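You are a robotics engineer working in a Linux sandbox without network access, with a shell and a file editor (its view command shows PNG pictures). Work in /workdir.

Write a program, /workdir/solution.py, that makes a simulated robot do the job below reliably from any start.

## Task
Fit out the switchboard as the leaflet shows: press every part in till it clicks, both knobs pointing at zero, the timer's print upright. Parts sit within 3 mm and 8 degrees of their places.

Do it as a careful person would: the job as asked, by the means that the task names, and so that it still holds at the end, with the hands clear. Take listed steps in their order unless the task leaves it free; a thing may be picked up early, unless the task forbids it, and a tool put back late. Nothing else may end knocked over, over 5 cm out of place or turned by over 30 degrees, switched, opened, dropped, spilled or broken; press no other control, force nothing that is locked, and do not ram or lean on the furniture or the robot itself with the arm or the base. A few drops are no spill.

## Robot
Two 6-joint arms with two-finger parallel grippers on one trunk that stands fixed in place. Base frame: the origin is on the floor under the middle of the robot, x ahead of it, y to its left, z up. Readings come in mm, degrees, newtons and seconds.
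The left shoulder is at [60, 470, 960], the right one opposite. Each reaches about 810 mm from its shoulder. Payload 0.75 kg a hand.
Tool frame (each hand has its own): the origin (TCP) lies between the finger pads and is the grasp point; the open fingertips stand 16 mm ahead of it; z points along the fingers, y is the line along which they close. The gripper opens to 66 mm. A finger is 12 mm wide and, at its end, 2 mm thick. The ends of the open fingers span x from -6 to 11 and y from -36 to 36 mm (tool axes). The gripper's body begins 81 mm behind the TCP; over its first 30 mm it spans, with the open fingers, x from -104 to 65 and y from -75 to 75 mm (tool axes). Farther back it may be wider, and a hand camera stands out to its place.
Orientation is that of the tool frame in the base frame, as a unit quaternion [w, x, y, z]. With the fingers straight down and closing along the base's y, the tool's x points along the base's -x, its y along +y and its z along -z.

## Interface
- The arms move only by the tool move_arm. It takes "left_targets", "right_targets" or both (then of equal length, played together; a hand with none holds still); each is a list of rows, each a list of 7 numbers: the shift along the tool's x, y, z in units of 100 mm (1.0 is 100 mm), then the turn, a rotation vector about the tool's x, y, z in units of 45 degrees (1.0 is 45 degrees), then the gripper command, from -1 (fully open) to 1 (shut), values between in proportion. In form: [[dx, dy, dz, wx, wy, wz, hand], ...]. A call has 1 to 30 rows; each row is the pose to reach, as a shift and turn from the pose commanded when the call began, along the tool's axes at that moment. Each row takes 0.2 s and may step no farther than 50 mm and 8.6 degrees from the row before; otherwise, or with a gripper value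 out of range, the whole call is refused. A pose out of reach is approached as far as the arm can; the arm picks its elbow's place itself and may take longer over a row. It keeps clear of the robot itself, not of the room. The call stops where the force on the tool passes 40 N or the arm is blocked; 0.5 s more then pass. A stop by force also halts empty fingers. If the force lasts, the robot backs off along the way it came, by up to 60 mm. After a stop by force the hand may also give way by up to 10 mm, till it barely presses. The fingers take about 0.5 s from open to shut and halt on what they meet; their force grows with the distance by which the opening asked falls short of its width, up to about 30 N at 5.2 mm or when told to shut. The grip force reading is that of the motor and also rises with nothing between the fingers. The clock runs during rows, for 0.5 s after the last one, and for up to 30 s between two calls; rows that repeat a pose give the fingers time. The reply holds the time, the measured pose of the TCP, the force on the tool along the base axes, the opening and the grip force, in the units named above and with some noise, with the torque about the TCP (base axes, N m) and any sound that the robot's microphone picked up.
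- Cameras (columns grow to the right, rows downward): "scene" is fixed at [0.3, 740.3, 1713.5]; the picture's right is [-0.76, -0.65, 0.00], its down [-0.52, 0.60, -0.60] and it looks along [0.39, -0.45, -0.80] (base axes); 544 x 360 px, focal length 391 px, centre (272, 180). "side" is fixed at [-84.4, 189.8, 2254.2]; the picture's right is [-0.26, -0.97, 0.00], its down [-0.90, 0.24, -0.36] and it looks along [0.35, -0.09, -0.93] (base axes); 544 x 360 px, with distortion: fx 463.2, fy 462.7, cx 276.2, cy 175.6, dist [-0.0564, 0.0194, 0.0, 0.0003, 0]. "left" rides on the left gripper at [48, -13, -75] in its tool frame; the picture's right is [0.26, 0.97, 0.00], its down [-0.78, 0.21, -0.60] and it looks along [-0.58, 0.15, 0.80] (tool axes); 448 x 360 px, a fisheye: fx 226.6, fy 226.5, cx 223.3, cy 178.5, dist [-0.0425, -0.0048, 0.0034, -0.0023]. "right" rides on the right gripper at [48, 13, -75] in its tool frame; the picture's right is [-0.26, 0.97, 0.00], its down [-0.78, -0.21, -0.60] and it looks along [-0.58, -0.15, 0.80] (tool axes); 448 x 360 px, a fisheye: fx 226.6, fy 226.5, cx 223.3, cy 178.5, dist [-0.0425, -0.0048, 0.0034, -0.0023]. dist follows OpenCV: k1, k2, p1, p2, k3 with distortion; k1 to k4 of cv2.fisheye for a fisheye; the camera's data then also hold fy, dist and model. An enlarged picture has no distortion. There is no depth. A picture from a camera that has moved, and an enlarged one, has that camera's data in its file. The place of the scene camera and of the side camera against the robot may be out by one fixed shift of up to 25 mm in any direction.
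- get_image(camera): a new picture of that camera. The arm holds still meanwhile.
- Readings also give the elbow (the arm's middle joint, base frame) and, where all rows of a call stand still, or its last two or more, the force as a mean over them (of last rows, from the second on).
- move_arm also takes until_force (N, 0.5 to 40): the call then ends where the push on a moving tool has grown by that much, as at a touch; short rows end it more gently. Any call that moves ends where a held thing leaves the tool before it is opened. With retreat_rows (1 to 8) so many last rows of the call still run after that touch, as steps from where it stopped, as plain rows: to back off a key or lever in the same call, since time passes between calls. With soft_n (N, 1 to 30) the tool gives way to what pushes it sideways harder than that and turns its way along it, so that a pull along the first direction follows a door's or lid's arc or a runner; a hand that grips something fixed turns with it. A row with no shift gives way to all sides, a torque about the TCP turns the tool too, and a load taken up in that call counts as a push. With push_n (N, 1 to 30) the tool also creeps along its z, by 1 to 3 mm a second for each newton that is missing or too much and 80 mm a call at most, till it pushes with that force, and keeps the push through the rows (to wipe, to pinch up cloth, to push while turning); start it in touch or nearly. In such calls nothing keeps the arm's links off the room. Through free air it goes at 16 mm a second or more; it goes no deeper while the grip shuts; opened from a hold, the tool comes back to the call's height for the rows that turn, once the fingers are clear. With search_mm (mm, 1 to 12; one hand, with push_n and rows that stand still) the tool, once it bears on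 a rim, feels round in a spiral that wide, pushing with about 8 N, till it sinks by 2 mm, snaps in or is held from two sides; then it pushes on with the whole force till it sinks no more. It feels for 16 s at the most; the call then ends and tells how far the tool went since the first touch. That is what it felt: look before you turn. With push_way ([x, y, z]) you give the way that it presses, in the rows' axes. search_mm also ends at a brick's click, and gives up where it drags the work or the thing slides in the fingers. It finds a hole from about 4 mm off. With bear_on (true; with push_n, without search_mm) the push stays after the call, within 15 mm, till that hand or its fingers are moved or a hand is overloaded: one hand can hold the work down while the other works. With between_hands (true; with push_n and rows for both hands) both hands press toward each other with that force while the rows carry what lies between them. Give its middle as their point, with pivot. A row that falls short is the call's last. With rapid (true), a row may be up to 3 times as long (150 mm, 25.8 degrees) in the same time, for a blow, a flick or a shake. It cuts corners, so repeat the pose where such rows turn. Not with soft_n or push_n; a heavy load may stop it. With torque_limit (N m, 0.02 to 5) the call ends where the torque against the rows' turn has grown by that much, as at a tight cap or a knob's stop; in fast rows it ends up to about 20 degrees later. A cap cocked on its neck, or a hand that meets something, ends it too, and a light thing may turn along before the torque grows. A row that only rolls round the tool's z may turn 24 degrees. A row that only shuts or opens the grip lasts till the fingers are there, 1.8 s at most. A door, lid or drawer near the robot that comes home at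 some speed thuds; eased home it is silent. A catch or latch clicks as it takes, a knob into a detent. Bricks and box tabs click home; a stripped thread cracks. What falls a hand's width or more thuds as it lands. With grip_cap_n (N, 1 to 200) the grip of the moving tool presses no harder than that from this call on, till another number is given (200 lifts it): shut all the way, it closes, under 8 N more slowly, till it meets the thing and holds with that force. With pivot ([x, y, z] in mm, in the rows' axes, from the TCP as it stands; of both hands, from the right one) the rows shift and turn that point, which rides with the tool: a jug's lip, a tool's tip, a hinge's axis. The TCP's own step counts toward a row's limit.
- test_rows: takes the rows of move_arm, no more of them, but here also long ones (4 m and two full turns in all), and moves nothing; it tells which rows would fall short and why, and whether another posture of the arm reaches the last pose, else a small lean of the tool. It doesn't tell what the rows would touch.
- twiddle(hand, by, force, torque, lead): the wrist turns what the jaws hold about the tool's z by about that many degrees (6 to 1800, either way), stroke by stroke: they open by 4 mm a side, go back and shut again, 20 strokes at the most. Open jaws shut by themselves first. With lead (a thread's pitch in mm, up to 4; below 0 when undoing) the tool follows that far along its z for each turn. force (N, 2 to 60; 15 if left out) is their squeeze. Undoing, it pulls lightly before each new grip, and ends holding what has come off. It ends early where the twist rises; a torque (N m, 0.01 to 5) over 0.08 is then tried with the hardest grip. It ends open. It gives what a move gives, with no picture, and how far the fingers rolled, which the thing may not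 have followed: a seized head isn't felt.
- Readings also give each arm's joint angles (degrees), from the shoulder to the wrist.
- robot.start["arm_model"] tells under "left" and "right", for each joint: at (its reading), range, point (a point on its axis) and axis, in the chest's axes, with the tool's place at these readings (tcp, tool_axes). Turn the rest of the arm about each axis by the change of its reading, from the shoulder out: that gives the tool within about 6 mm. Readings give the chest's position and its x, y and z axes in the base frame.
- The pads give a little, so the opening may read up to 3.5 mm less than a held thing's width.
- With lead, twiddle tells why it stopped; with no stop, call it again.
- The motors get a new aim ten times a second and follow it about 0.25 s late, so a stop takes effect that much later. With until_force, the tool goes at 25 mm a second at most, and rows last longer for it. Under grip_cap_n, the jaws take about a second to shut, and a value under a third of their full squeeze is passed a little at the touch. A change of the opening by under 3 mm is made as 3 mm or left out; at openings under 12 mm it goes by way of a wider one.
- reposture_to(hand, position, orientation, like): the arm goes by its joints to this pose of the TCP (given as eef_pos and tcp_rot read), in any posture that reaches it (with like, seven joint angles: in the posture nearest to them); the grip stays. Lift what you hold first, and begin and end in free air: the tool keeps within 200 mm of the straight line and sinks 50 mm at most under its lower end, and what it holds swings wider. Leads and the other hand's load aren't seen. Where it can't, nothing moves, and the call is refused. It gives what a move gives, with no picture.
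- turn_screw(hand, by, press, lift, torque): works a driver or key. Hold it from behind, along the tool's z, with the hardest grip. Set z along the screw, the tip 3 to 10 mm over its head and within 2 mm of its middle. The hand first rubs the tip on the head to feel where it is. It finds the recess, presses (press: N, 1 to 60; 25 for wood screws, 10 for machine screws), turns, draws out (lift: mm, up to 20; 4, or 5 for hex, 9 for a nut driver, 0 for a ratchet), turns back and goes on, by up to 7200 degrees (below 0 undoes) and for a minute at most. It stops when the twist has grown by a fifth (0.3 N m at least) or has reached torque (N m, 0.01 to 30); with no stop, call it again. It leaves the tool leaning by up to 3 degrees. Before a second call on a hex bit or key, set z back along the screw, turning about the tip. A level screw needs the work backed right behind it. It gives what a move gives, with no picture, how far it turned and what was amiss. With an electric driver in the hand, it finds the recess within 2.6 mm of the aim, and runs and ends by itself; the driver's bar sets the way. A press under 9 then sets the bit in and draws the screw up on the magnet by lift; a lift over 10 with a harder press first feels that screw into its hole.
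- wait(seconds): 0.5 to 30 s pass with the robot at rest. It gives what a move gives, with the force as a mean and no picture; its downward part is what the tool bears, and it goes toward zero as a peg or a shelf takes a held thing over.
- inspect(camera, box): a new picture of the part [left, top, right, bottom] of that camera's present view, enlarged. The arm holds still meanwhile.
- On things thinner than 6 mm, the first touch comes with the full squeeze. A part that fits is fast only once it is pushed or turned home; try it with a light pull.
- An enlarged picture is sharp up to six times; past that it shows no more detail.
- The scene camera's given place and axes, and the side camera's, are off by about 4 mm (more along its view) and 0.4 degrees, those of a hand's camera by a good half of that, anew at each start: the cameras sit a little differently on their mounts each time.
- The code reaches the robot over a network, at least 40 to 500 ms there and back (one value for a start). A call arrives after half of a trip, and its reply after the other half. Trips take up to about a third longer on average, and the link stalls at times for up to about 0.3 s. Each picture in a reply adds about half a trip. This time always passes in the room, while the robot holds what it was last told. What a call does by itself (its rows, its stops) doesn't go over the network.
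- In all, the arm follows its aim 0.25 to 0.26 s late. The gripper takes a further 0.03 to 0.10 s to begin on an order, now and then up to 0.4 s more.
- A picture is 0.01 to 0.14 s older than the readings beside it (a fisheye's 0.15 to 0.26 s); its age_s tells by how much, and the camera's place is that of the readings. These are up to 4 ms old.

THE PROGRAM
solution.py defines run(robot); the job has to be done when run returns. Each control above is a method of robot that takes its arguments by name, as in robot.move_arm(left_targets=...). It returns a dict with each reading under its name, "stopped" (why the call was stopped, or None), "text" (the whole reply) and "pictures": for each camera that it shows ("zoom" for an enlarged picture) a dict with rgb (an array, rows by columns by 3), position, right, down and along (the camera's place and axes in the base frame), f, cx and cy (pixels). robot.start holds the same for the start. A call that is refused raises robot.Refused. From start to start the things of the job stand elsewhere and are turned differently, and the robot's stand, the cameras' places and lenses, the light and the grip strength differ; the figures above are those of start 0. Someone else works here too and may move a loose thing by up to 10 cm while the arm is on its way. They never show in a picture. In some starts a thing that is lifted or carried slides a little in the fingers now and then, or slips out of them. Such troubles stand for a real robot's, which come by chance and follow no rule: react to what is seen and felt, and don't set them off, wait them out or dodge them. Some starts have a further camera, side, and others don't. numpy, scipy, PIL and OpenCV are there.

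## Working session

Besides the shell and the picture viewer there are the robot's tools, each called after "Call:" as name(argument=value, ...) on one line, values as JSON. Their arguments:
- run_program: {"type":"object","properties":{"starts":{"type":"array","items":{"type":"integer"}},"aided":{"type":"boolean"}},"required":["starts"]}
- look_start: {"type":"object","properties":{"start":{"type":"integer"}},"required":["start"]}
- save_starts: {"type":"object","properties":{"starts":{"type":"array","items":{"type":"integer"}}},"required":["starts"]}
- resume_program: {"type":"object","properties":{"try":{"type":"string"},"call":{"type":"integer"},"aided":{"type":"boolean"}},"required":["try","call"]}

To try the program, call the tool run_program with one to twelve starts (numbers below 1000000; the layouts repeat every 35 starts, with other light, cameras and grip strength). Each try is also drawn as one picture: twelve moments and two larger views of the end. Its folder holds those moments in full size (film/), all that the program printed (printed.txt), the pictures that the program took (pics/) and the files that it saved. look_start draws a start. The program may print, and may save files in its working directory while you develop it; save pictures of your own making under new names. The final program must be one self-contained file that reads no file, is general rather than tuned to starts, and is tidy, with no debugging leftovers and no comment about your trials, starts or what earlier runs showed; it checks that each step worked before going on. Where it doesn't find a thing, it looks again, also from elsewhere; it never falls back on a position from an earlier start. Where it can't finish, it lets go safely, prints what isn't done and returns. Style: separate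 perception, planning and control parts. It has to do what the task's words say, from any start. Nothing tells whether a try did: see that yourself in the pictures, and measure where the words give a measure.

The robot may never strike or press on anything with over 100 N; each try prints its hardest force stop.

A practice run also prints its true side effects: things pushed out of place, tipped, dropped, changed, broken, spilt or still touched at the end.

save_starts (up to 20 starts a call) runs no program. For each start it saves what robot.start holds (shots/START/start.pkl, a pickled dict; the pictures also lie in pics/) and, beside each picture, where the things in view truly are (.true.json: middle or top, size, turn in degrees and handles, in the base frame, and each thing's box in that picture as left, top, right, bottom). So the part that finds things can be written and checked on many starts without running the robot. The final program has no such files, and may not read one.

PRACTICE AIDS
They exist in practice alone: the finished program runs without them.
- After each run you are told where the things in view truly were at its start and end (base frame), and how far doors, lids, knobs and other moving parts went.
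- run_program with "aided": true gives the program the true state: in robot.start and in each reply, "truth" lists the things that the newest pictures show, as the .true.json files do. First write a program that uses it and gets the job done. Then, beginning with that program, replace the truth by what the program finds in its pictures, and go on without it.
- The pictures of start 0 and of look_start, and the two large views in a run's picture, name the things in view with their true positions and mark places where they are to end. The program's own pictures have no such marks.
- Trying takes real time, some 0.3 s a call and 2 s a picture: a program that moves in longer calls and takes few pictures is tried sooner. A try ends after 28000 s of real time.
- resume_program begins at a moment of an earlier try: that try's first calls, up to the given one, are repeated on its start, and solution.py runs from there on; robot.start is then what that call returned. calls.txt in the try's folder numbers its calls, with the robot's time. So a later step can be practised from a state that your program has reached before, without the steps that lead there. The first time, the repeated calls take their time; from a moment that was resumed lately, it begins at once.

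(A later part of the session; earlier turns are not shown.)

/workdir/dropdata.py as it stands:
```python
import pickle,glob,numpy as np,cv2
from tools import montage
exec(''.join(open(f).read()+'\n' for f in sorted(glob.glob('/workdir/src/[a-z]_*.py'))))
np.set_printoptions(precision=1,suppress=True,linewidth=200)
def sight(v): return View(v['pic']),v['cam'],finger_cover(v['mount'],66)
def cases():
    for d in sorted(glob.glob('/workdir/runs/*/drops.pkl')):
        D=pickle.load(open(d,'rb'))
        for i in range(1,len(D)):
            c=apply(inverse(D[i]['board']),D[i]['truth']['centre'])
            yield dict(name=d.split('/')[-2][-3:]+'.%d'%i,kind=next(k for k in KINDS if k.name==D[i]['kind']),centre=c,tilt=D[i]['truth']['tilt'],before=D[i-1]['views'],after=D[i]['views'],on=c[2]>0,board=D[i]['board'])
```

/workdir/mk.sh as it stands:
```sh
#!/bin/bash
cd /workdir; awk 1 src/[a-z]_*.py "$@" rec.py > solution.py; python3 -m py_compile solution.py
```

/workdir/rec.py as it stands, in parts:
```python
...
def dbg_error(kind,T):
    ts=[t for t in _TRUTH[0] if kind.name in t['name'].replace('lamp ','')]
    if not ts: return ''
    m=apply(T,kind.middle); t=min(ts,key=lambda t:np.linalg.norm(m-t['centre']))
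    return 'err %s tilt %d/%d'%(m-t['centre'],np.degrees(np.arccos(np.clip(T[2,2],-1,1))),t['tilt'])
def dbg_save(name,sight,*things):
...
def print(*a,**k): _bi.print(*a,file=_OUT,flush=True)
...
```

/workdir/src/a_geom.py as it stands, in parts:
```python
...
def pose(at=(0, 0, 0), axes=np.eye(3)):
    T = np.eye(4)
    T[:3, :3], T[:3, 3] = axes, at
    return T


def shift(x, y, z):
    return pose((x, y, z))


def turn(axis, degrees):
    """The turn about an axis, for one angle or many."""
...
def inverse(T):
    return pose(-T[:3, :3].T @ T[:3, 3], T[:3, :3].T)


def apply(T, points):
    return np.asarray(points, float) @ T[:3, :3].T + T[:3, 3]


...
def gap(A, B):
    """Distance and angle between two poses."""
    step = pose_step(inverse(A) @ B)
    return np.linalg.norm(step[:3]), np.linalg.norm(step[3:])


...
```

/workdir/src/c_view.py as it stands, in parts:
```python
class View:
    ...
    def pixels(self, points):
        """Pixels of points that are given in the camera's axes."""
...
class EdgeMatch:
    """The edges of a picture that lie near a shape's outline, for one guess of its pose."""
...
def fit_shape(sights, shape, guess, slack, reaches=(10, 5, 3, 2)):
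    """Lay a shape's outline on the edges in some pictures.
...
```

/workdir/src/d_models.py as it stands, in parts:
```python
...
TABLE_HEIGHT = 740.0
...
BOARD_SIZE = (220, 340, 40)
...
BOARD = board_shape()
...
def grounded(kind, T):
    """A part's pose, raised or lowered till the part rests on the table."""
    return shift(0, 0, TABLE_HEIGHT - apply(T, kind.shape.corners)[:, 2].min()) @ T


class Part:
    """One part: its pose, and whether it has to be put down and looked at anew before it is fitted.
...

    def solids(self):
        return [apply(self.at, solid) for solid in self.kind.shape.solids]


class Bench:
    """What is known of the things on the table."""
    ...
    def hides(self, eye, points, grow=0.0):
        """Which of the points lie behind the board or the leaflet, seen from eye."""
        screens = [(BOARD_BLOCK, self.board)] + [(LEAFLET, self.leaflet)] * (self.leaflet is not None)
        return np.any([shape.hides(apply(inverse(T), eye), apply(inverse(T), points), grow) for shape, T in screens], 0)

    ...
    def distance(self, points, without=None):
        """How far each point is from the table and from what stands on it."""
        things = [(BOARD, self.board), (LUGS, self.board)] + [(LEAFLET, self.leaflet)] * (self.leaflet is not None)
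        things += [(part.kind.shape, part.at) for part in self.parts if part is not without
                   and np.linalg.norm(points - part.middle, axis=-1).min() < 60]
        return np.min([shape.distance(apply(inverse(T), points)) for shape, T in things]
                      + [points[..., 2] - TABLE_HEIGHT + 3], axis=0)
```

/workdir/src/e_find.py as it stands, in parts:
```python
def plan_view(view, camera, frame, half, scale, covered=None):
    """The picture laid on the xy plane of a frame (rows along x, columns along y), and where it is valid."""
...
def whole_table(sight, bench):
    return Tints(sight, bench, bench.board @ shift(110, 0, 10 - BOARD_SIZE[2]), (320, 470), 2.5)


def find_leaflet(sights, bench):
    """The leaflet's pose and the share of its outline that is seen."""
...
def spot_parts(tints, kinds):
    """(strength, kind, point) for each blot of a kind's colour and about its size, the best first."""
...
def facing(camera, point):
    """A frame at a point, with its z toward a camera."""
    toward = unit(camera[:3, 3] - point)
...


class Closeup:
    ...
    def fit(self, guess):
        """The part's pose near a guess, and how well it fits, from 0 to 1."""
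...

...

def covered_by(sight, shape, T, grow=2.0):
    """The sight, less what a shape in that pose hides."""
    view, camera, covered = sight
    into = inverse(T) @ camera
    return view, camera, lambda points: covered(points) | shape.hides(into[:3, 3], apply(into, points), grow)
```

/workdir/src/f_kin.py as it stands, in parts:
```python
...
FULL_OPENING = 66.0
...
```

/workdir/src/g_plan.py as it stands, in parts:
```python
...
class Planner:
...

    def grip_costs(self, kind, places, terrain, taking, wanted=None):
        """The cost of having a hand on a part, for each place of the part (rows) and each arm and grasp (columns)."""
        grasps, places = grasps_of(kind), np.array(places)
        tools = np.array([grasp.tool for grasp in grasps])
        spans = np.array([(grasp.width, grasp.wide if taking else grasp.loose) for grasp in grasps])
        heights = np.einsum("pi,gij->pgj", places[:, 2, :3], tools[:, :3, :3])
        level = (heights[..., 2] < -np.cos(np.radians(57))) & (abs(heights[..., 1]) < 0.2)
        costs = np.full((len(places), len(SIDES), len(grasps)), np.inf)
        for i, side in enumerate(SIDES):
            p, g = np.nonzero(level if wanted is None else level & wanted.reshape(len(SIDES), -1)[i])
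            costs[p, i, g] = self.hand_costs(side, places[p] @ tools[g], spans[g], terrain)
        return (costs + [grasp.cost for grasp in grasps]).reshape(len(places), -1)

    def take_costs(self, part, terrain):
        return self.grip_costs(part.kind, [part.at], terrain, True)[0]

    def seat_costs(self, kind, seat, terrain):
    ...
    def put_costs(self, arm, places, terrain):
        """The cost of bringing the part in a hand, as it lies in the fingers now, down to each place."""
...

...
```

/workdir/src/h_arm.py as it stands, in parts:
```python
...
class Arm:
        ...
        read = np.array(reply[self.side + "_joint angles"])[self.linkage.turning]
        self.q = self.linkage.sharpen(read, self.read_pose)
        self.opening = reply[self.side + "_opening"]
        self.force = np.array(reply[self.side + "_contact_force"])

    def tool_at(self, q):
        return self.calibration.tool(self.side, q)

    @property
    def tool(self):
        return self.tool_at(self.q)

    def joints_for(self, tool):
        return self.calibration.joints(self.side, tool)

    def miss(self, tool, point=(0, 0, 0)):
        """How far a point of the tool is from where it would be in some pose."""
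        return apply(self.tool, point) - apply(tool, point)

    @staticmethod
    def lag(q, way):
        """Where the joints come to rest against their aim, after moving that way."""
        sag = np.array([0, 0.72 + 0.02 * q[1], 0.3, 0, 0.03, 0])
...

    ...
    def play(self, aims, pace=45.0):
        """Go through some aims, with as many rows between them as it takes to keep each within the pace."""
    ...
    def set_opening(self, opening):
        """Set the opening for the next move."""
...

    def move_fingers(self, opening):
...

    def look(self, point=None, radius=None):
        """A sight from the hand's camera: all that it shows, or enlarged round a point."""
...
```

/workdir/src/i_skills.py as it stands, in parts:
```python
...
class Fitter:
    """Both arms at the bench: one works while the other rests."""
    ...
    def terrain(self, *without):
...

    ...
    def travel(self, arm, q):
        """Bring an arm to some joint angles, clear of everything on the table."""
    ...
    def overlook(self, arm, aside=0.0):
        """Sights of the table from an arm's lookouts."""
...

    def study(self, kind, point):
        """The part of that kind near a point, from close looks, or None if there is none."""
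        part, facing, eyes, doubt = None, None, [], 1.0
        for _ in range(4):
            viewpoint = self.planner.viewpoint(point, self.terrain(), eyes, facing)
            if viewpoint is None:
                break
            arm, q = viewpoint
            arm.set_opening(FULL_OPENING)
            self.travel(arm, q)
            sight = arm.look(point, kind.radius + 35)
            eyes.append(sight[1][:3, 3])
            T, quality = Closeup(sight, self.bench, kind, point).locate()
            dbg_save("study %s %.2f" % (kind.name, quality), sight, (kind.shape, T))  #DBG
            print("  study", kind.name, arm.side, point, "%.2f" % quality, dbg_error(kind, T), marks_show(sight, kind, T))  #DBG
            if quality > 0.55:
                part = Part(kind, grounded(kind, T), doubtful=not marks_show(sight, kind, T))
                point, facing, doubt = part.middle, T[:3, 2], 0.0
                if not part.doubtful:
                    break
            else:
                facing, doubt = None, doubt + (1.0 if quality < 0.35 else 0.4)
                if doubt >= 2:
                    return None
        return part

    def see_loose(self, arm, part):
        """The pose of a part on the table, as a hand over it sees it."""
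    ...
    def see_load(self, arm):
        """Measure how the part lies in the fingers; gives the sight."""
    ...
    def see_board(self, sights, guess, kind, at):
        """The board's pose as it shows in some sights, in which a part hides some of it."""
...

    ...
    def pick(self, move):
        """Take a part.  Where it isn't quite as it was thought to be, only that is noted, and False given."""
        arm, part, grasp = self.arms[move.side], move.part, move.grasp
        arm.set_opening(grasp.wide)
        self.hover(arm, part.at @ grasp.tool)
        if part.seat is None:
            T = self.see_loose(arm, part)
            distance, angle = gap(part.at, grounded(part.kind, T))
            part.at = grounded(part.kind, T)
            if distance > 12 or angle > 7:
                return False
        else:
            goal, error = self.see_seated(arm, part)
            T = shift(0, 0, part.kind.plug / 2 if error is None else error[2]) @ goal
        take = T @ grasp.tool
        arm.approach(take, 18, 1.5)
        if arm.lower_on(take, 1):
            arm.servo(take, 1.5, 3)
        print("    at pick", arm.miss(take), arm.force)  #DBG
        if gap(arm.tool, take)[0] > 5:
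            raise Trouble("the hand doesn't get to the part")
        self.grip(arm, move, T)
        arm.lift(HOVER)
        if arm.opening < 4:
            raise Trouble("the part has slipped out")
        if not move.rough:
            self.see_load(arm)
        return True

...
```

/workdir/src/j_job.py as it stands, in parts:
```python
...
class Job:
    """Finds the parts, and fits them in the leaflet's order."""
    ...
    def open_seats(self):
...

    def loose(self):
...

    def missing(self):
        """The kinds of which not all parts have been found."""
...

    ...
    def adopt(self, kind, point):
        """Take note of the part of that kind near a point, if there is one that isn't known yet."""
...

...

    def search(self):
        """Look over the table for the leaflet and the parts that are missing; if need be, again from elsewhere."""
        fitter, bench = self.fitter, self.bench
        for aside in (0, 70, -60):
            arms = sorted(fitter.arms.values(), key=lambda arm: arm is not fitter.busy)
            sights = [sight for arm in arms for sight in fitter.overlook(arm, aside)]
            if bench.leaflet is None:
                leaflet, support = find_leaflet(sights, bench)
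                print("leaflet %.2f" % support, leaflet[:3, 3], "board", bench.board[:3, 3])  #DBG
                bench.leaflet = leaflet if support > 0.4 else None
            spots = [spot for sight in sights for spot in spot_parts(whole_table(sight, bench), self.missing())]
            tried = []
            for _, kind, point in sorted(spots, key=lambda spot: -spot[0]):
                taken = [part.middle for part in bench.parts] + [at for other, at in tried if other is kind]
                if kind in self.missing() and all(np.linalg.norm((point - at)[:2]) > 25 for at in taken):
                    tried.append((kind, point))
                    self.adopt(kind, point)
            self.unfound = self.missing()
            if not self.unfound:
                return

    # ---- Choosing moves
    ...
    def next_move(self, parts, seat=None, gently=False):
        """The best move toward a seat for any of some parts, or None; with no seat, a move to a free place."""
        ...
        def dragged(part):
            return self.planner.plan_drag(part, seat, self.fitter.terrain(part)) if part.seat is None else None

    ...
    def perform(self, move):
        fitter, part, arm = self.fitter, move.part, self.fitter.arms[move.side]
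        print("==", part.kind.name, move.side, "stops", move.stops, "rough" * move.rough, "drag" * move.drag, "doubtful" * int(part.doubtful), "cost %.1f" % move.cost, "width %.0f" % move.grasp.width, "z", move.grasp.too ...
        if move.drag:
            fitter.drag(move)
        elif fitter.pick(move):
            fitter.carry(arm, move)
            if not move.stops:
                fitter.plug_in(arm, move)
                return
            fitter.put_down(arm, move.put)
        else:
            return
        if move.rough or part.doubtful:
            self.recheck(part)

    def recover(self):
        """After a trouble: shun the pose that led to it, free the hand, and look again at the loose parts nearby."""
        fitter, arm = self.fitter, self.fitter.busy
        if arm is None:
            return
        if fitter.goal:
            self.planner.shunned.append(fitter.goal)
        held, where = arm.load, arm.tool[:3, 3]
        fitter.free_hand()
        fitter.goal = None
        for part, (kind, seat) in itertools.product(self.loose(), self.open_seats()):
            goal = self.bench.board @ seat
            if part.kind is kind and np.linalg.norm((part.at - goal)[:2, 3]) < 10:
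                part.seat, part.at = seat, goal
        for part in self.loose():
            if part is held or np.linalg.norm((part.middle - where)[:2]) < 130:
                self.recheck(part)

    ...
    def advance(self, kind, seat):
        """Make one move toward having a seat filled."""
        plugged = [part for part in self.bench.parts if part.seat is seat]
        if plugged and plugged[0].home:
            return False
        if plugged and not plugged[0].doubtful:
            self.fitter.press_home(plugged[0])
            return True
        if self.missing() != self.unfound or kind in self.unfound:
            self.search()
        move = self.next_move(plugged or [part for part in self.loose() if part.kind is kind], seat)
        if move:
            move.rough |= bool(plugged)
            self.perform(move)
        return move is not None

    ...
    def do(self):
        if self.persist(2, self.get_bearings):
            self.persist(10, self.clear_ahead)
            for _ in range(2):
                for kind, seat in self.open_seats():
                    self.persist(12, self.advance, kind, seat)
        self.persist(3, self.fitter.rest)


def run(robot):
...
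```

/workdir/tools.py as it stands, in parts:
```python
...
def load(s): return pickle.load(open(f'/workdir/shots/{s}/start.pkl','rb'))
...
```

```bash
cd /workdir && git status 2>/dev/null | head -1; cp -r src src_bak6 && git mv 2>/dev/null; mv src/e_stray.py src/e_tray.py && mv src/e_tray.py src/e_stray.py
cat > ed.py <<'E'
def sub(f,a,b):
    f=sorted(__import__('glob').glob('/workdir/src/'+(f if '_' in f else f+'_')+'*.py'))[0]
    s=open(f).read(); assert s.count(a)==1,(f,s.count(a),a); open(f,'w').write(s.replace(a,b))
E
cat > src/e_stray.py <<'E'


# ---- A part that has fallen on the board is told by what has changed there.  A pair holds two sights
# from one place: of the bare board, and of the board as it is now.

def changed_spots(pairs, board):
    """The places over the board's face where it looks most unlike before, the most marked first."""
    half, change, count = np.array(BOARD_SIZE[:2]) / 2, 0.0, 0.3
    for pair in pairs:
        (before, seen), (now, shown) = (plan_view(view, camera, board @ shift(0, 0, 4), half, 2.0, covered)
                                        for view, camera, covered in pair)
        ratio, valid = np.log((now + 0.05) / (before + 0.05)), seen & shown
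        if valid.any():
            change += np.linalg.norm(ratio - np.median(ratio[valid], axis=0), axis=2).clip(0, 0.6) * valid
            count += valid
    change = cv2.GaussianBlur(change / count, (0, 0), 5)
    peaks = (change > 0.2) & (change == cv2.dilate(change, np.ones((15, 15))))
    print("   peaks", -np.sort(-change[peaks]) * 10)  #DBG
    return [apply(board, np.r_[2 * cell - half, 18]) for cell in np.argwhere(peaks)[np.argsort(-change[peaks])]]


class NewEdges:
    """The edges round a point that are new in a pair of sights, as complex numbers of twice their angle."""

    REACH = 70

    def __init__(self, pair, point):
        self.sight, self.eye = pair[1], pair[1][1][:3, 3]
        frame = facing(pair[1][1], point)
        self.into, self.distance = inverse(frame), np.linalg.norm(self.eye - point)
        (before, seen), (now, shown) = (plan_view(view, camera, frame, (self.REACH,) * 2, 1.0, covered)
                                        for view, camera, covered in pair)
        self.valid = seen & shown
        old, new = (field * (crests & self.valid)[..., None] for field, crests in map(edge_directions, (before, now)))
        self.fine, coarse = (cv2.GaussianBlur(new - old, (0, 0), blur) @ [1, 1j] * 2.5 * blur for blur in (1.0, 2.2))
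        self.windows = np.lib.stride_tricks.sliding_window_view(np.pad(coarse, 36), (73, 73))[..., ::2, ::2]
        self.worth = self.valid[40:-40, 40:-40].mean() ** 2 * frame[2, 2] / self.distance

    def outline(self, shape, T):
        """The cells (rows, columns) of a shape's outline in some pose, and the edges to be expected there."""
        eye = apply(inverse(T), self.eye)
        points, tangents, _, _, seen = shape.outline(eye)
        seen[seen] = ~shape.hides(eye, points[seen], grow=-0.15)
        points, way = apply(self.into @ T, points[seen]), tangents[seen] @ (self.into @ T)[:2, :3].T @ [1, -1j]
        cells = points[:, :2] / (1 - points[:, 2:] / self.distance) + self.REACH
        return np.round(cells).astype(int).clip(0, 2 * self.REACH).T, way ** 2 / (abs(way) + 1e-6)

    def scores(self, shape, T, shifts):
        """How much of a shape's outline lies on new edges, for each of some shifts from a pose."""
        cells, edges = self.outline(shape, T)
        score = np.tensordot(edges.conj(), self.windows[tuple(cells)], 1).real - 0.15 * abs(edges).sum()
        return score[tuple(np.round(self.into[:2, :3] @ shifts.T / 2 + 18).astype(int).clip(0, 36))]

    def agreement(self, shape, T):
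        """How much of a shape's outline lies right on new edges, and how much of it is in sight."""
        cells, edges = self.outline(shape, T)
        return np.array([(edges.conj() @ self.fine[tuple(cells)]).real, abs(edges) @ self.valid[tuple(cells)]])


def locate_stray(pairs, bench, kind, point):
    """The pose of a part that lies anyhow on the board near a point, and how well it fits, from 0 to 1."""
    def unlikely(T):
        """How far the part would float or be sunk in."""
        core, _, _, rounding = kind.shape.ridges
        return abs((bench.distance(apply(T, core)) - rounding[:, 0]).min())

    views = sorted((NewEdges(pair, point) for pair in pairs), key=lambda view: -view.worth)[:8]
    shifts = np.array(list(itertools.product(range(-26, 27, 2), range(-26, 27, 2), range(-8, 17, 3))))
    pitches = (0,) if kind.round else (0, -20, 20, -40, 40, 90)
    guesses, fits = [], []
    for yaw, pitch, roll in itertools.product(range(0, 360, 12), pitches, np.linspace(0, 180, 9)):
        T = pose(point) @ turn("z", yaw) @ turn("y", pitch) @ turn("x", roll) @ pose(-kind.middle)
        scores = sum(view.scores(kind.shape, T, shifts) for view in views[:5])
        T = pose(shifts[np.argmax(scores)]) @ T
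        guesses.append((scores.max() / (1 + (unlikely(T) / 10) ** 2), T))
    for _, guess in sorted(guesses, key=lambda guess: -guess[0])[:20]:
        T = fit_shape([view.sight for view in views], kind.shape, guess, (3, 3, 3, 10, 10, 10), (6, 4, 3, 2))[0]
        found, expected = sum(view.agreement(kind.shape, T) for view in views)
        fits.append((T, found / (expected + 50) / (1 + (unlikely(T) / 6) ** 2)))
    print("   fits", np.array([f[1] for f in fits]) * 10)  #DBG
    return max(fits, key=lambda fit: fit[1])
E
cat > t83.py <<'E'
from dropdata import *
import time,sys
class Cal:
    def __init__(s,B): s.B=B
    def board(s): return s.B
for n,c in enumerate(cases()):
    if n%2!=int(sys.argv[1]): continue
    B=c['board']; bench=Bench(Cal(B))
    def S(v): s=sight(v); return s[0],B@s[1],s[2]
    pairs=[(S(b),S(a)) for b,a in zip(c['before'],c['after'])]
    t=time.time(); spots=changed_spots(pairs,B)
    print(c['name'],c['kind'].name,'on' if c['on'] else 'OFF',[ (apply(inverse(B),s)-c['centre'])[:2] for s in spots[:1]])
    if not spots: continue
    T,q=locate_stray(pairs,bench,c['kind'],spots[0]); T=inverse(B)@T
    print('      q %.2f'%q,apply(T,c['kind'].middle)-c['centre'],'tilt %d/%d'%(np.degrees(np.arccos(T[2,2])),c['tilt']),'%.0fs'%(time.time()-t))
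    pickle.dump(T,open('v/T_%s.pkl'%c['name'],'wb'))
E
export OMP_NUM_THREADS=1 OPENBLAS_NUM_THREADS=1; (python3 t83.py 0 > a1.txt 2>&1 &  python3 t83.py 1 > a2.txt 2>&1; wait); cat a1.txt a2.txt | grep -v peaks | cut -c1-150
```

```text
107.1 small fuse on [array([11.5,  5.5])]
   fits [3.5 1.9 3.  3.5 1.6 1.1 0.9 1.6 3.5 0.6 1.7 3.5 2.9 0.5 3.5 1.7 1.7 1.7 0.5 2.1]
      q 0.35 [ 4.4 -6.1  0. ] tilt 86/90 12s
107.3 porcelain fuse on [array([-5.4, 13.5])]
   fits [3.4 3.5 3.4 3.4 3.3 3.4 3.4 3.4 3.4 2.5 1.1 2.  3.4 3.1 1.4 1.8 1.4 1.5 0.2 1.2]
      q 0.35 [ 3.8 -4.4 -1.5] tilt 100/101 13s
107.5 relay OFF []
109.1 porcelain fuse OFF []
109.3 small fuse on [array([1.9, 5.2])]
   fits [4.6 4.6 4.6 4.6 4.6 4.6 2.3 4.6 4.6 4.6 4.6 3.1 4.6 2.3 4.6 4.7 2.3 2.3 2.2 4.6]
      q 0.47 [-0.3  2.6 -0. ] tilt 91/90 12s
109.5 knob OFF []
114.1 porcelain fuse on [array([18. , -1.2])]
   fits [3.8 3.8 2.  2.  2.9 1.9 2.5 3.8 2.  3.  2.1 1.4 1.8 0.6 1.1 2.1 1.5 0.7 3.8 2. ]
      q 0.38 [ 2.8 -4.6 -0.1] tilt 90/90 13s
114.3 relay on [array([-3.8, -7.1])]
   fits [3.1 3.1 3.2 3.2 3.7 3.  2.7 2.7 1.9 3.1 3.1 3.  2.8 2.9 3.3 3.1 2.9 2.9 4.3 3. ]
      q 0.43 [ 2.2 -5.3  0.3] tilt 90/91 13s
114.5 green lens OFF []
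116.2 porcelain fuse OFF []
116.4 yellow lens OFF []
116.6 knob on [array([-3.5, -1.6])]
   fits [4.1 4.  4.1 4.1 4.2 4.1 4.1 4.1 4.1 4.1 4.1 4.2 4.2 4.  4.1 4.2 4.  4.1 4.1 4.2]
      q 0.42 [-5.2 -2.7 -3.4] tilt 163/90 4s
117.2 small fuse on [array([3.2, 6.7])]
   fits [4.4 4.4 4.4 4.4 4.4 4.2 4.4 0.6 4.4 1.  1.5 1.3 2.4 4.4 4.5 4.4 3.4 4.4 4.4 4.4]
      q 0.45 [ 3.4  5.9 -0.4] tilt 91/90 12s
117.4 relay OFF [array([ 4.5, 37.5])]
   fits [0.8 0.5 0.4 0.5 0.4 0.5 0.5 0.5 0.4 0.3 0.5 0.6 0.6 0.6 0.4 0.9 0.2 0.3 0.2 0.3]
      q 0.09 [ 0.3 38.2 48. ] tilt 43/91 12s
117.6 red lens OFF []
121.2 small fuse on [array([-4. ,  0.9])]
   fits [4.1 4.1 4.1 4.1 2.2 4.1 4.1 2.4 4.1 2.9 2.6 0.5 0.5 4.1 4.1 4.1 0.8 0.8 1.9 3.8]
      q 0.41 [-5.  -0.  -0.4] tilt 66/66 12s
121.4 yellow lens on [array([-1.7,  3.9])]
   fits [3.7 3.7 3.6 3.7 3.6 3.7 3.6 3.6 3.6 3.5 3.6 3.5 3.6 1.2 3.6 3.5 1.3 3.6 3.6 3.6]
      q 0.37 [-4.3  0.9  0.4] tilt 175/180 3s
121.6 red lens OFF []
107.2 porcelain fuse on [array([26.8, -9.3])]
   fits [3.6 3.6 3.6 1.3 0.6 0.8 1.3 3.6 3.6 0.6 0.4 0.4 0.1 0.6 1.6 1.1 1.6 0.9 0.2 0.1]
      q 0.36 [ 5.  -4.9  0. ] tilt 64/65 13s
107.4 yellow lens on [array([ 3.9, -2.4])]
   fits [2.7 2.7 2.7 2.9 2.8 2.9 2.9 2.9 2.9 2.9 2.9 2.9 2.9 2.9 2.9 2.9 2.8 2.8 2.8 2.8]
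      q 0.29 [ 4.1 -3.8 -5.4] tilt 165/122 3s
107.6 red lens OFF []
109.2 porcelain fuse on [array([-14.7,  26. ])]
   fits [4.2 4.2 4.2 4.3 0.7 1.  4.2 1.8 4.2 4.2 0.7 4.2 0.5 0.4 0.5 0.5 1.6 1.  4.2 0.8]
      q 0.43 [-1.   2.2 -1.1] tilt 100/101 13s
109.4 timer on [array([ 0.5, 17.3])]
   fits [5.2 2.9 4.  3.9 5.2 3.1 3.9 3.4 5.2 3.3 1.7 3.1 3.1 1.7 1.7 2.8 2.8 1.5 5.2 5.2]
      q 0.52 [-0.   2.2  0.2] tilt 68/67 11s
109.6 relay OFF []
114.2 porcelain fuse on [array([ 24.5, -18.6])]
   fits [3.6 1.6 3.6 3.6 1.4 3.6 1.5 1.7 0.4 0.4 2.3 3.6 0.6 1.5 3.6 0.3 1.  1.  1.1 0.8]
      q 0.36 [ 3.7 -5.7 -0.7] tilt 101/101 12s
114.4 yellow lens OFF []
116.1 small fuse on [array([-5.7, -1.5])]
   fits [4.2 4.2 4.3 4.2 4.2 3.7 4.2 2.7 4.2 1.4 4.2 4.2 1.9 4.3 4.2 4.2 2.  1.4 2.7 3.7]
      q 0.43 [-6.4 -1.9 -0.2] tilt 91/90 12s
116.3 porcelain fuse on [array([13.7,  3.4])]
   fits [2.8 2.8 2.8 2.7 1.2 2.7 0.4 0.7 2.8 1.2 2.4 0.3 0.3 1.3 1.7 0.2 1.1 2.1 0.4 0.4]
      q 0.28 [-5.9 -2.  -0. ] tilt 128/130 13s
116.5 timer on [array([-12.1,   6.6])]
   fits [2.8 2.9 2.9 2.8 2.8 4.  3.9 4.  4.  4.  4.  2.8 2.9 4.  2.9 4.  2.9 4.  4.  3.1]
      q 0.40 [-6.2 -1.9  0.4] tilt 90/90 11s
117.1 porcelain fuse on [array([19.7, 19.3])]
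   fits [4.1 4.1 4.1 4.1 4.1 4.1 1.2 2.  3.7 1.9 1.2 1.3 1.1 1.7 1.2 1.6 4.1 4.1 4.1 0.5]
      q 0.41 [ 3.5  5.6 -0.9] tilt 100/101 13s
117.3 porcelain fuse on [array([28.2, 11.4])]
   fits [3.8 3.8 3.1 3.8 3.3 2.4 1.4 3.8 2.9 3.8 0.4 0.4 3.7 1.1 3.7 3.6 0.6 1.  1.  3.8]
      q 0.38 [ 3.6  5.7 -0.8] tilt 67/67 12s
117.5 relay on [array([6. , 8.6])]
   fits [4.6 4.6 2.2 2.4 2.4 2.1 2.1 2.3 2.3 1.4 1.4 1.  2.3 4.6 1.  1.7 1.6 1.9 2.3 2. ]
      q 0.46 [3.9 5.5 0.1] tilt 91/91 12s
121.1 porcelain fuse on [array([10.8,  8.5])]
   fits [3.5 3.5 3.5 3.5 3.5 1.6 1.6 1.1 1.1 3.5 3.5 1.6 1.6 3.5 1.3 3.5 3.5 2.1 2.  2. ]
      q 0.35 [-5.1  0.6  0.2] tilt 168/170 12s
121.3 porcelain fuse OFF []
121.5 relay on [array([-2.1,  6. ])]
   fits [0.9 0.9 1.1 1.1 1.7 1.8 1.3 2.  2.3 5.1 5.1 1.8 5.1 1.  1.8 5.1 5.1 0.9 1.9 5.2]
      q 0.52 [-4.2  0.3 -0.4] tilt 117/117 12s
```

```bash
cd /workdir && cat > t84.py <<'E'
from dropdata import *
rows=[]
for c in cases():
    if c['name'] not in ('116.6','107.4','121.4'): continue
    T=pickle.load(open('v/T_%s.pkl'%c['name'],'rb')); p=apply(T,c['kind'].middle)
    pairs=[(sight(b),sight(a)) for b,a in zip(c['before'],c['after'])]
    views=sorted((NewEdges(q,p) for q in pairs),key=lambda v:-v.worth)[:6]
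    ims=[]
    for v in views:
        view,cam,cov=v.sight; u=view.pixels(apply(inverse(cam),[p]))[0].astype(int)
        im=cv2.resize(np.pad(view.rgb,((40,40),(40,40),(0,0)))[u[1]:u[1]+80,u[0]:u[0]+80],(240,240),interpolation=cv2.INTER_CUBIC)
        m=EdgeMatch(view,c['kind'].shape,inverse(cam)@T,3,cov)
        for uv in m.uv[::2]: cv2.circle(im,tuple(np.round((uv-u+40.5)*3-.5).astype(int)),1,(255,0,0),-1)
        ims.append(im)
    rows.append(np.hstack(ims))
cv2.imwrite('v/a.png',np.vstack(rows)[...,::-1])
E
python3 t84.py
```

```text
(no output)
```

View /workdir/v/a.png

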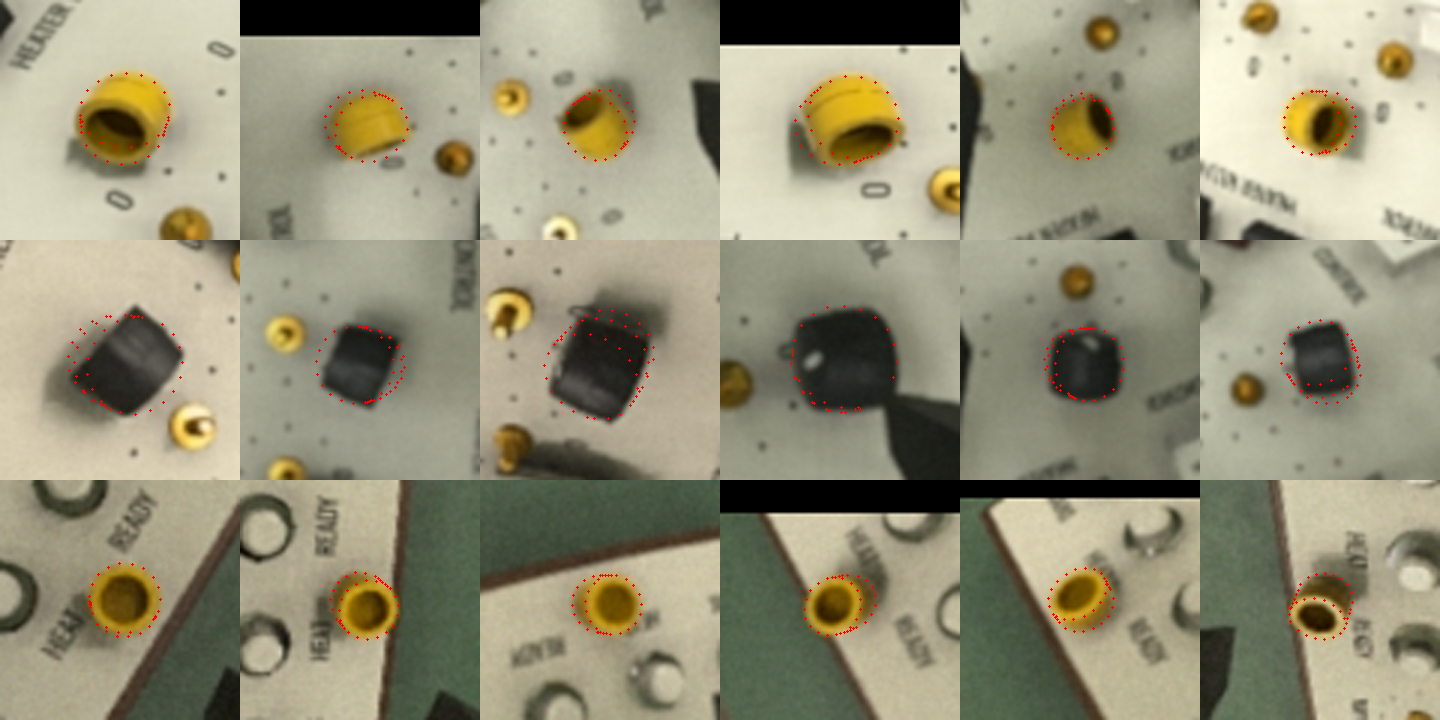

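```bash
cd /workdir && python3 - <<'E'
from ed import sub
sub('e_stray','''    for yaw, pitch, roll in itertools.product(range(0, 360, 12), pitches, np.linspace(0, 180, 9)):
        T = pose(point) @ turn("z", yaw) @ turn("y", pitch) @ turn("x", roll) @ pose(-kind.middle)
        scores = sum(view.scores(kind.shape, T, shifts) for view in views[:5])
        T = pose(shifts[np.argmax(scores)]) @ T
        guesses.append((scores.max() / (1 + (unlikely(T) / 10) ** 2), T))
    for _, guess in sorted(guesses, key=lambda guess: -guess[0])[:20]:
''','''    guesses = [max((placed(turn("z", yaw) @ turn("y", pitch) @ turn("x", roll)) for yaw in range(half, half + 180, 12)),
                   key=lambda guess: guess[0])
               for half, pitch, roll in itertools.product((0, 180), pitches, np.linspace(0, 180, 9))]
    fits = []
    for _, guess in sorted(guesses, key=lambda guess: -guess[0])[:20]:
''')
sub('e_stray','''    guesses, fits = [], []
''','')
sub('e_stray','''    views = sorted((NewEdges''','''    def placed(attitude):
        T = pose(point) @ attitude @ pose(-kind.middle)
        scores = sum(view.scores(kind.shape, T, shifts) for view in views[:5])
        T = pose(shifts[np.argmax(scores)]) @ T
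        return scores.max() / (1 + (unlikely(T) / 10) ** 2), T

    views = sorted((NewEdges''')
E
export OMP_NUM_THREADS=1 OPENBLAS_NUM_THREADS=1; (python3 t83.py 0 > a1.txt 2>&1 &  python3 t83.py 1 > a2.txt 2>&1; wait); cat a1.txt a2.txt | grep -v peaks | grep -v fits | grep -A1 ' on ' | grep -v '^--' | paste - - | cut -c1-150
```

```text
107.1 small fuse on [array([11.5,  5.5])]	      q 0.35 [ 4.4 -6.1  0. ] tilt 86/90 12s
107.3 porcelain fuse on [array([-5.4, 13.5])]	      q 0.34 [ 3.8 -4.4 -1.5] tilt 100/101 13s
109.3 small fuse on [array([1.9, 5.2])]	      q 0.47 [-0.3  2.6 -0. ] tilt 91/90 13s
114.1 porcelain fuse on [array([18. , -1.2])]	      q 0.38 [ 2.8 -4.6 -0.1] tilt 90/90 13s
114.3 relay on [array([-3.8, -7.1])]	      q 0.43 [ 2.2 -5.3  0.3] tilt 90/91 13s
116.6 knob on [array([-3.5, -1.6])]	      q 0.55 [-6.1 -2.3 -0.1] tilt 91/90 4s
117.2 small fuse on [array([3.2, 6.7])]	      q 0.45 [ 3.4  5.9 -0.4] tilt 91/90 12s
121.2 small fuse on [array([-4. ,  0.9])]	      q 0.41 [-5.1 -0.2  0.4] tilt 71/66 13s
121.4 yellow lens on [array([-1.7,  3.9])]	      q 0.37 [-4.3  0.9  0.4] tilt 175/180 3s
107.2 porcelain fuse on [array([26.8, -9.3])]	      q 0.36 [ 5.  -4.9  0. ] tilt 64/65 13s
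107.4 yellow lens on [array([ 3.9, -2.4])]	      q 0.38 [ 3.  -5.3 -0.8] tilt 114/122 3s
109.2 porcelain fuse on [array([-14.7,  26. ])]	      q 0.42 [-1.   2.2 -1.1] tilt 100/101 13s
109.4 timer on [array([ 0.5, 17.3])]	      q 0.52 [-0.   2.2  0.2] tilt 68/67 12s
114.2 porcelain fuse on [array([ 24.5, -18.6])]	      q 0.36 [ 3.7 -5.7 -0.7] tilt 101/101 13s
116.1 small fuse on [array([-5.7, -1.5])]	      q 0.43 [-6.4 -1.9 -0.2] tilt 91/90 13s
116.3 porcelain fuse on [array([13.7,  3.4])]	      q 0.28 [-5.9 -2.  -0. ] tilt 128/130 13s
116.5 timer on [array([-12.1,   6.6])]	      q 0.40 [-6.2 -1.9  0.4] tilt 90/90 11s
117.1 porcelain fuse on [array([19.7, 19.3])]	      q 0.41 [ 3.5  5.6 -0.9] tilt 100/101 13s
117.3 porcelain fuse on [array([28.2, 11.4])]	      q 0.38 [ 3.6  5.7 -0.8] tilt 67/67 13s
117.5 relay on [array([6. , 8.6])]	      q 0.46 [3.9 5.5 0.1] tilt 91/91 11s
121.1 porcelain fuse on [array([10.8,  8.5])]	      q 0.35 [-5.1  0.6  0.2] tilt 168/170 10s
121.5 relay on [array([-2.1,  6. ])]	      q 0.52 [-4.2  0.3 -0.4] tilt 117/117 10s
```

```bash
cd /workdir && python3 - <<'E'
from ed import sub
sub('d','''    def solids(self):
        return [apply(self.at, solid) for solid in self.kind.shape.solids]
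''','''    @property
    def on_table(self):
        return apply(self.at, self.kind.shape.corners)[:, 2].min() < TABLE_HEIGHT + 10

    def solids(self):
        return [apply(self.at, solid) for solid in self.kind.shape.solids]
''')
sub('g','''    def grip_costs(self, kind, places, terrain, taking, wanted=None):
        """The cost of having a hand on a part, for each place of the part (rows) and each arm and grasp (columns)."""
''','''    def grip_costs(self, kind, places, terrain, taking, wanted=None, slant=0.2):
        """The cost of having a hand on a part, for each place of the part (rows) and each arm and grasp (columns).

        wanted: the columns that matter; slant: how far from level the fingers may close.
        """
''')
sub('g','''(abs(heights[..., 1]) < 0.2)''','''(abs(heights[..., 1]) < slant)''')
sub('g','''        return self.grip_costs(part.kind, [part.at], terrain, True)[0]
''','''        return self.grip_costs(part.kind, [part.at], terrain, True, slant=0.2 if part.on_table else 0.6)[0]
''')
sub('i','''    def study(self, kind, point):''','''    def revisit(self):
        """Pairs of sights of the board: when it was bare, and now, less the parts that are known to be on it."""
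        pairs, board = [], self.bench.board
        for arm, q, before in sorted(self.bare_board, key=lambda visit: visit[0] is not self.busy):
            with contextlib.suppress(Trouble):
                arm.set_opening(FULL_OPENING)
                self.travel(arm, q)
                view, camera, covered = sight = arm.look()
                T = fit_shape([sight], BOARD, board, (3, 3, 3, 1, 1, 1), (8, 5, 3, 2))[0]
                now = (view, board @ inverse(T) @ camera, covered)
                for part in self.bench.parts:
                    now = now if part.on_table else covered_by(now, part.kind.shape, part.at, 4, behind=True)
                pairs.append(((before[0], board @ before[1], before[2]), now))
        return pairs

    def study(self, kind, point):''')
sub('e_find','''def covered_by(sight, shape, T, grow=2.0):
    """The sight, less what a shape in that pose hides."""
    view, camera, covered = sight
    into = inverse(T) @ camera
    return view, camera, lambda points: covered(points) | shape.hides(into[:3, 3], apply(into, points), grow)''',
'''def covered_by(sight, shape, T, grow=2.0, behind=False):
    """The sight, less what a shape in that pose hides; with behind, also less what has the shape behind it."""
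    view, camera, covered = sight
    into, far = inverse(T) @ camera, 3 if behind else 1
    return view, camera, lambda points: covered(points) | shape.hides(into[:3, 3], apply(into, far * points), grow)''')
sub('i','''        if part.seat is None:
            T = self.see_loose(arm, part)
            distance, angle = gap(part.at, grounded(part.kind, T))
            part.at = grounded(part.kind, T)
            if distance > 12 or angle > 7:
                return False
        else:
''','''        if part.on_table:
            T = self.see_loose(arm, part)
            distance, angle = gap(part.at, grounded(part.kind, T))
            part.at = grounded(part.kind, T)
            if distance > 12 or angle > 7:
                return False
        elif part.seat is None:
            T = self.see_board([arm.look()], self.bench.board, part.kind, part.at) @ inverse(self.bench.board) @ part.at
        else:
''')
sub('j','''    def search(self):
        """Look over the table for the leaflet and the parts that are missing; if need be, again from elsewhere."""
        fitter, bench = self.fitter, self.bench
        for aside in (0, 70, -60):
            arms = sorted(fitter.arms.values(), key=lambda arm: arm is not fitter.busy)
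            sights = [sight for arm in arms for sight in fitter.overlook(arm, aside)]
            if bench.leaflet is None:
                leaflet, support = find_leaflet(sights, bench)
                print("leaflet %.2f" % support, leaflet[:3, 3], "board", bench.board[:3, 3])  #DBG
                bench.leaflet = leaflet if support > 0.4 else None
            spots = [spot for sight in sights for spot in spot_parts(whole_table(sight, bench), self.missing())]
            tried = []
            for _, kind, point in sorted(spots, key=lambda spot: -spot[0]):
                taken = [part.middle for part in bench.parts] + [at for other, at in tried if other is kind]
                if kind in self.missing() and all(np.linalg.norm((point - at)[:2]) > 25 for at in taken):
                    tried.append((kind, point))
                    self.adopt(kind, point)
            self.unfound = self.missing()
            if not self.unfound:
                return
''','''    def search_table(self, aside):
        """Look over the table for the leaflet and for the parts that are missing."""
        fitter, bench = self.fitter, self.bench
        arms = sorted(fitter.arms.values(), key=lambda arm: arm is not fitter.busy)
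        sights = [sight for arm in arms for sight in fitter.overlook(arm, aside)]
        if bench.leaflet is None:
            leaflet, support = find_leaflet(sights, bench)
            print("leaflet %.2f" % support, leaflet[:3, 3], "board", bench.board[:3, 3])  #DBG
            bench.leaflet = leaflet if support > 0.4 else None
        spots = [spot for sight in sights for spot in spot_parts(whole_table(sight, bench), self.missing())]
        tried = []
        for _, kind, point in sorted(spots, key=lambda spot: -spot[0]):
            taken = [part.middle for part in bench.parts] + [at for other, at in tried if other is kind]
            if kind in self.missing() and all(np.linalg.norm((point - at)[:2]) > 25 for at in taken):
                tried.append((kind, point))
                self.adopt(kind, point)

    def search_strays(self):
        """Look for missing parts that have fallen on the board."""
        pairs = self.fitter.revisit()
        _pk.dump(([[(s[0]._pic, s[1]) for s in p] for p in pairs], [(p.kind.name, p.at) for p in self.bench.parts], self.bench.board, [k.name for k in self.missing()]), open("pairs%d.pkl" % _CALLS[0], "wb"))  #DBG
        for point in changed_spots(pairs, self.bench.board)[:3] if pairs else ():
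            fits = [(*locate_stray(pairs, self.bench, kind, point), kind) for kind in self.missing()]
            T, quality, kind = max(fits, key=lambda fit: fit[1], default=(None, 0, None))
            if quality > 0.22:
                print("  stray", kind.name, "%.2f" % quality, dbg_error(kind, T))  #DBG
                self.bench.parts.append(Part(kind, T, doubtful=True))

    def search(self):
        """Look for what is missing; if need be, again from elsewhere."""
        self.search_table(0)
        if self.missing():
            self.search_strays()
        for aside in (70, -60):
            if self.missing():
                self.search_table(aside)
        self.unfound = self.missing()
''')
sub('j','''self.fitter.terrain(part)) if part.seat is None else None''','''self.fitter.terrain(part)) if part.on_table else None''')
sub('j','''        fitter, part, arm = self.fitter, move.part, self.fitter.arms[move.side]
''','''        fitter, part, arm = self.fitter, move.part, self.fitter.arms[move.side]
        move.rough |= not part.on_table
''')
sub('j','''        for part, (kind, seat) in itertools.product(self.loose(), self.open_seats()):
            goal = self.bench.board @ seat
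            if part.kind is kind and np.linalg.norm((part.at - goal)[:2, 3]) < 10:
                part.seat, part.at = seat, goal
''','''        for kind, seat in self.open_seats():
            goal = self.bench.board @ seat
            if held and held.kind is kind and np.linalg.norm((held.at - goal)[:2, 3]) < 10:
                held.seat, held.at = seat, goal
''')
sub('j','''        move = self.next_move(plugged or [part for part in self.loose() if part.kind is kind], seat)
        if move:
            move.rough |= bool(plugged)
            self.perform(move)
''','''        move = (self.next_move([part for part in self.loose() if not part.on_table])
                or self.next_move(plugged or [part for part in self.loose() if part.kind is kind], seat))
        if move:
            self.perform(move)
''')
E
cat > t85.py <<'E'
from dropdata import *
import sys,time
for n,c in enumerate(cases()):
    if not c['on'] or n%2!=int(sys.argv[1]): continue
    class R: start=pickle.load(open(glob.glob('runs/031_start%s/log.pkl'%c['name'][:3])[0],'rb'))[0]; Refused=Exception
    j=Job(R); B=c['board']; j.fitter.calibration.board=lambda: B
    p=Part(c['kind'],B@pickle.load(open('v/T_%s.pkl'%c['name'],'rb')),True); j.bench.parts.append(p)
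    j.bench.leaflet=B@shift(230,0,-40)@turn('y',27)
    t=time.time(); m=j.next_move([p])
    print(c['name'],c['kind'].name,c['centre'],c['tilt'],m and (m.side,m.stops,m.rough,'%.1f'%m.cost,m.grasp.width,(p.at@m.grasp.tool)[2,1:3]),'%.0fs'%(time.time()-t))
E
export OMP_NUM_THREADS=1 OPENBLAS_NUM_THREADS=1; (python3 t85.py 0 > a1.txt 2>&1 &  python3 t85.py 1 > a2.txt 2>&1; wait); cat a1.txt a2.txt | cut -c1-150
```

```text
107.1 small fuse [50.5 90.5 24. ] 90 ('left', 1, False, '5.7', 44, array([-0., -1.])) 3s
107.3 porcelain fuse [-86.6  24.5  13. ] 101 ('left', 1, False, '5.8', 58, array([-0., -1.])) 2s
109.3 small fuse [-33.9 -39.2  10. ] 90 ('left', 1, False, '5.7', 44, array([ 0., -1.])) 2s
114.1 porcelain fuse [-86.   29.2  12. ] 90 ('left', 1, False, '6.1', 58, array([-0. , -0.7])) 3s
114.3 relay [-104.2  -98.9   11. ] 91 ('right', 1, False, '5.3', 29, array([-0., -1.])) 4s
116.6 knob [-16.5 -18.4  14. ] 90 ('right', 1, False, '3.7', 27.5, array([-0. , -0.7])) 3s
117.2 small fuse [ 0.8 53.3 10. ] 90 ('left', 1, False, '5.6', 44, array([-0., -1.])) 3s
121.2 small fuse [ 22.  -62.9  14. ] 66 ('right', 1, False, '7.7', 28, array([-0.3, -0.9])) 3s
121.4 yellow lens [-84.3  66.1  10. ] 180 ('right', 1, False, '12.8', 23, array([-0. , -0.7])) 11s
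107.2 porcelain fuse [-32.8 109.3  15. ] 65 ('left', 1, False, '4.1', 58, array([ 0. , -0.9])) 2s
107.4 yellow lens [-23.9 -27.6  12. ] 122 ('left', 1, True, '6.6', np.float64(22.25), array([-0., -1.])) 11s
109.2 porcelain fuse [-95.3 110.   13. ] 101 ('left', 1, False, '5.8', 58, array([-0., -1.])) 2s
109.4 timer [-12.5  76.7  27. ] 67 ('left', 1, False, '6.0', 45, array([-0., -1.])) 1s
114.2 porcelain fuse [ -8.5 120.6  13. ] 101 ('left', 1, False, '8.9', 28, array([ 0.2, -0.9])) 1s
116.1 small fuse [-0.3 65.5 10. ] 90 ('right', 1, False, '5.9', 44, array([ 0., -1.])) 3s
116.3 porcelain fuse [-29.7 -91.4  20. ] 130 ('right', 2, False, '9.7', 58, array([ 0. , -0.9])) 11s
116.5 timer [  40.1 -144.6   22. ] 90 ('right', 1, False, '5.1', 45, array([ 0., -1.])) 1s
117.1 porcelain fuse [-75.7 -57.3  13. ] 101 ('left', 1, False, '6.2', 58, array([-0., -1.])) 2s
117.3 porcelain fuse [-58.2  50.6  15. ] 67 ('left', 1, False, '4.5', 58, array([ 0. , -0.9])) 2s
117.5 relay [-22.  -98.6  11. ] 91 ('right', 1, False, '9.0', 44.0, array([-0., -1.])) 5s
121.1 porcelain fuse [-36.8 -84.5  21. ] 170 ('left', 1, False, '6.9', 58, array([ 0. , -0.8])) 2s
121.5 relay [16.1 26.  23. ] 117 ('right', 1, False, '5.2', 22, array([ 0. , -0.9])) 5s
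```

```bash
cd /workdir && python3 - <<'E'
from ed import sub
sub('j','np.linalg.norm((held.at - goal)[:2, 3]) < 10','np.linalg.norm((held.at - goal)[:3, 3] * (1, 1, 0.6)) < 10')
E
cat > exp12.py <<'E'


_carry = Fitter.carry; _DROPS = [0, None]
def _carry2(self, arm, move):
    _carry(self, arm, move)
    if _DROPS[1] is None: _DROPS[1] = np.random.default_rng(int(abs(arm.q[0]) * 100))
    rng = _DROPS[1]
    if not move.stops and _DROPS[0] < 3 and rng.random() < 0.33:
        T = shift(*rng.uniform(-35, 35, 2), 0) @ arm.tool
        if np.isfinite(self.planner.put_costs(arm, [shift(0, 0, -15) @ T @ arm.hold], self.terrain(arm.load))[0]):
            _DROPS[0] += 1
            arm.play([arm.joints_for(T) - arm.lag(arm.q, 0)] * 2)
            print("DROP", move.part.kind.name, "c%d" % _CALLS[0])
            arm.move_fingers(FULL_OPENING); arm.move_fingers(0)
            self.see_load(arm)
Fitter.carry = _carry2
E
./mk.sh exp12.py && echo ok
```

```text
ok
```

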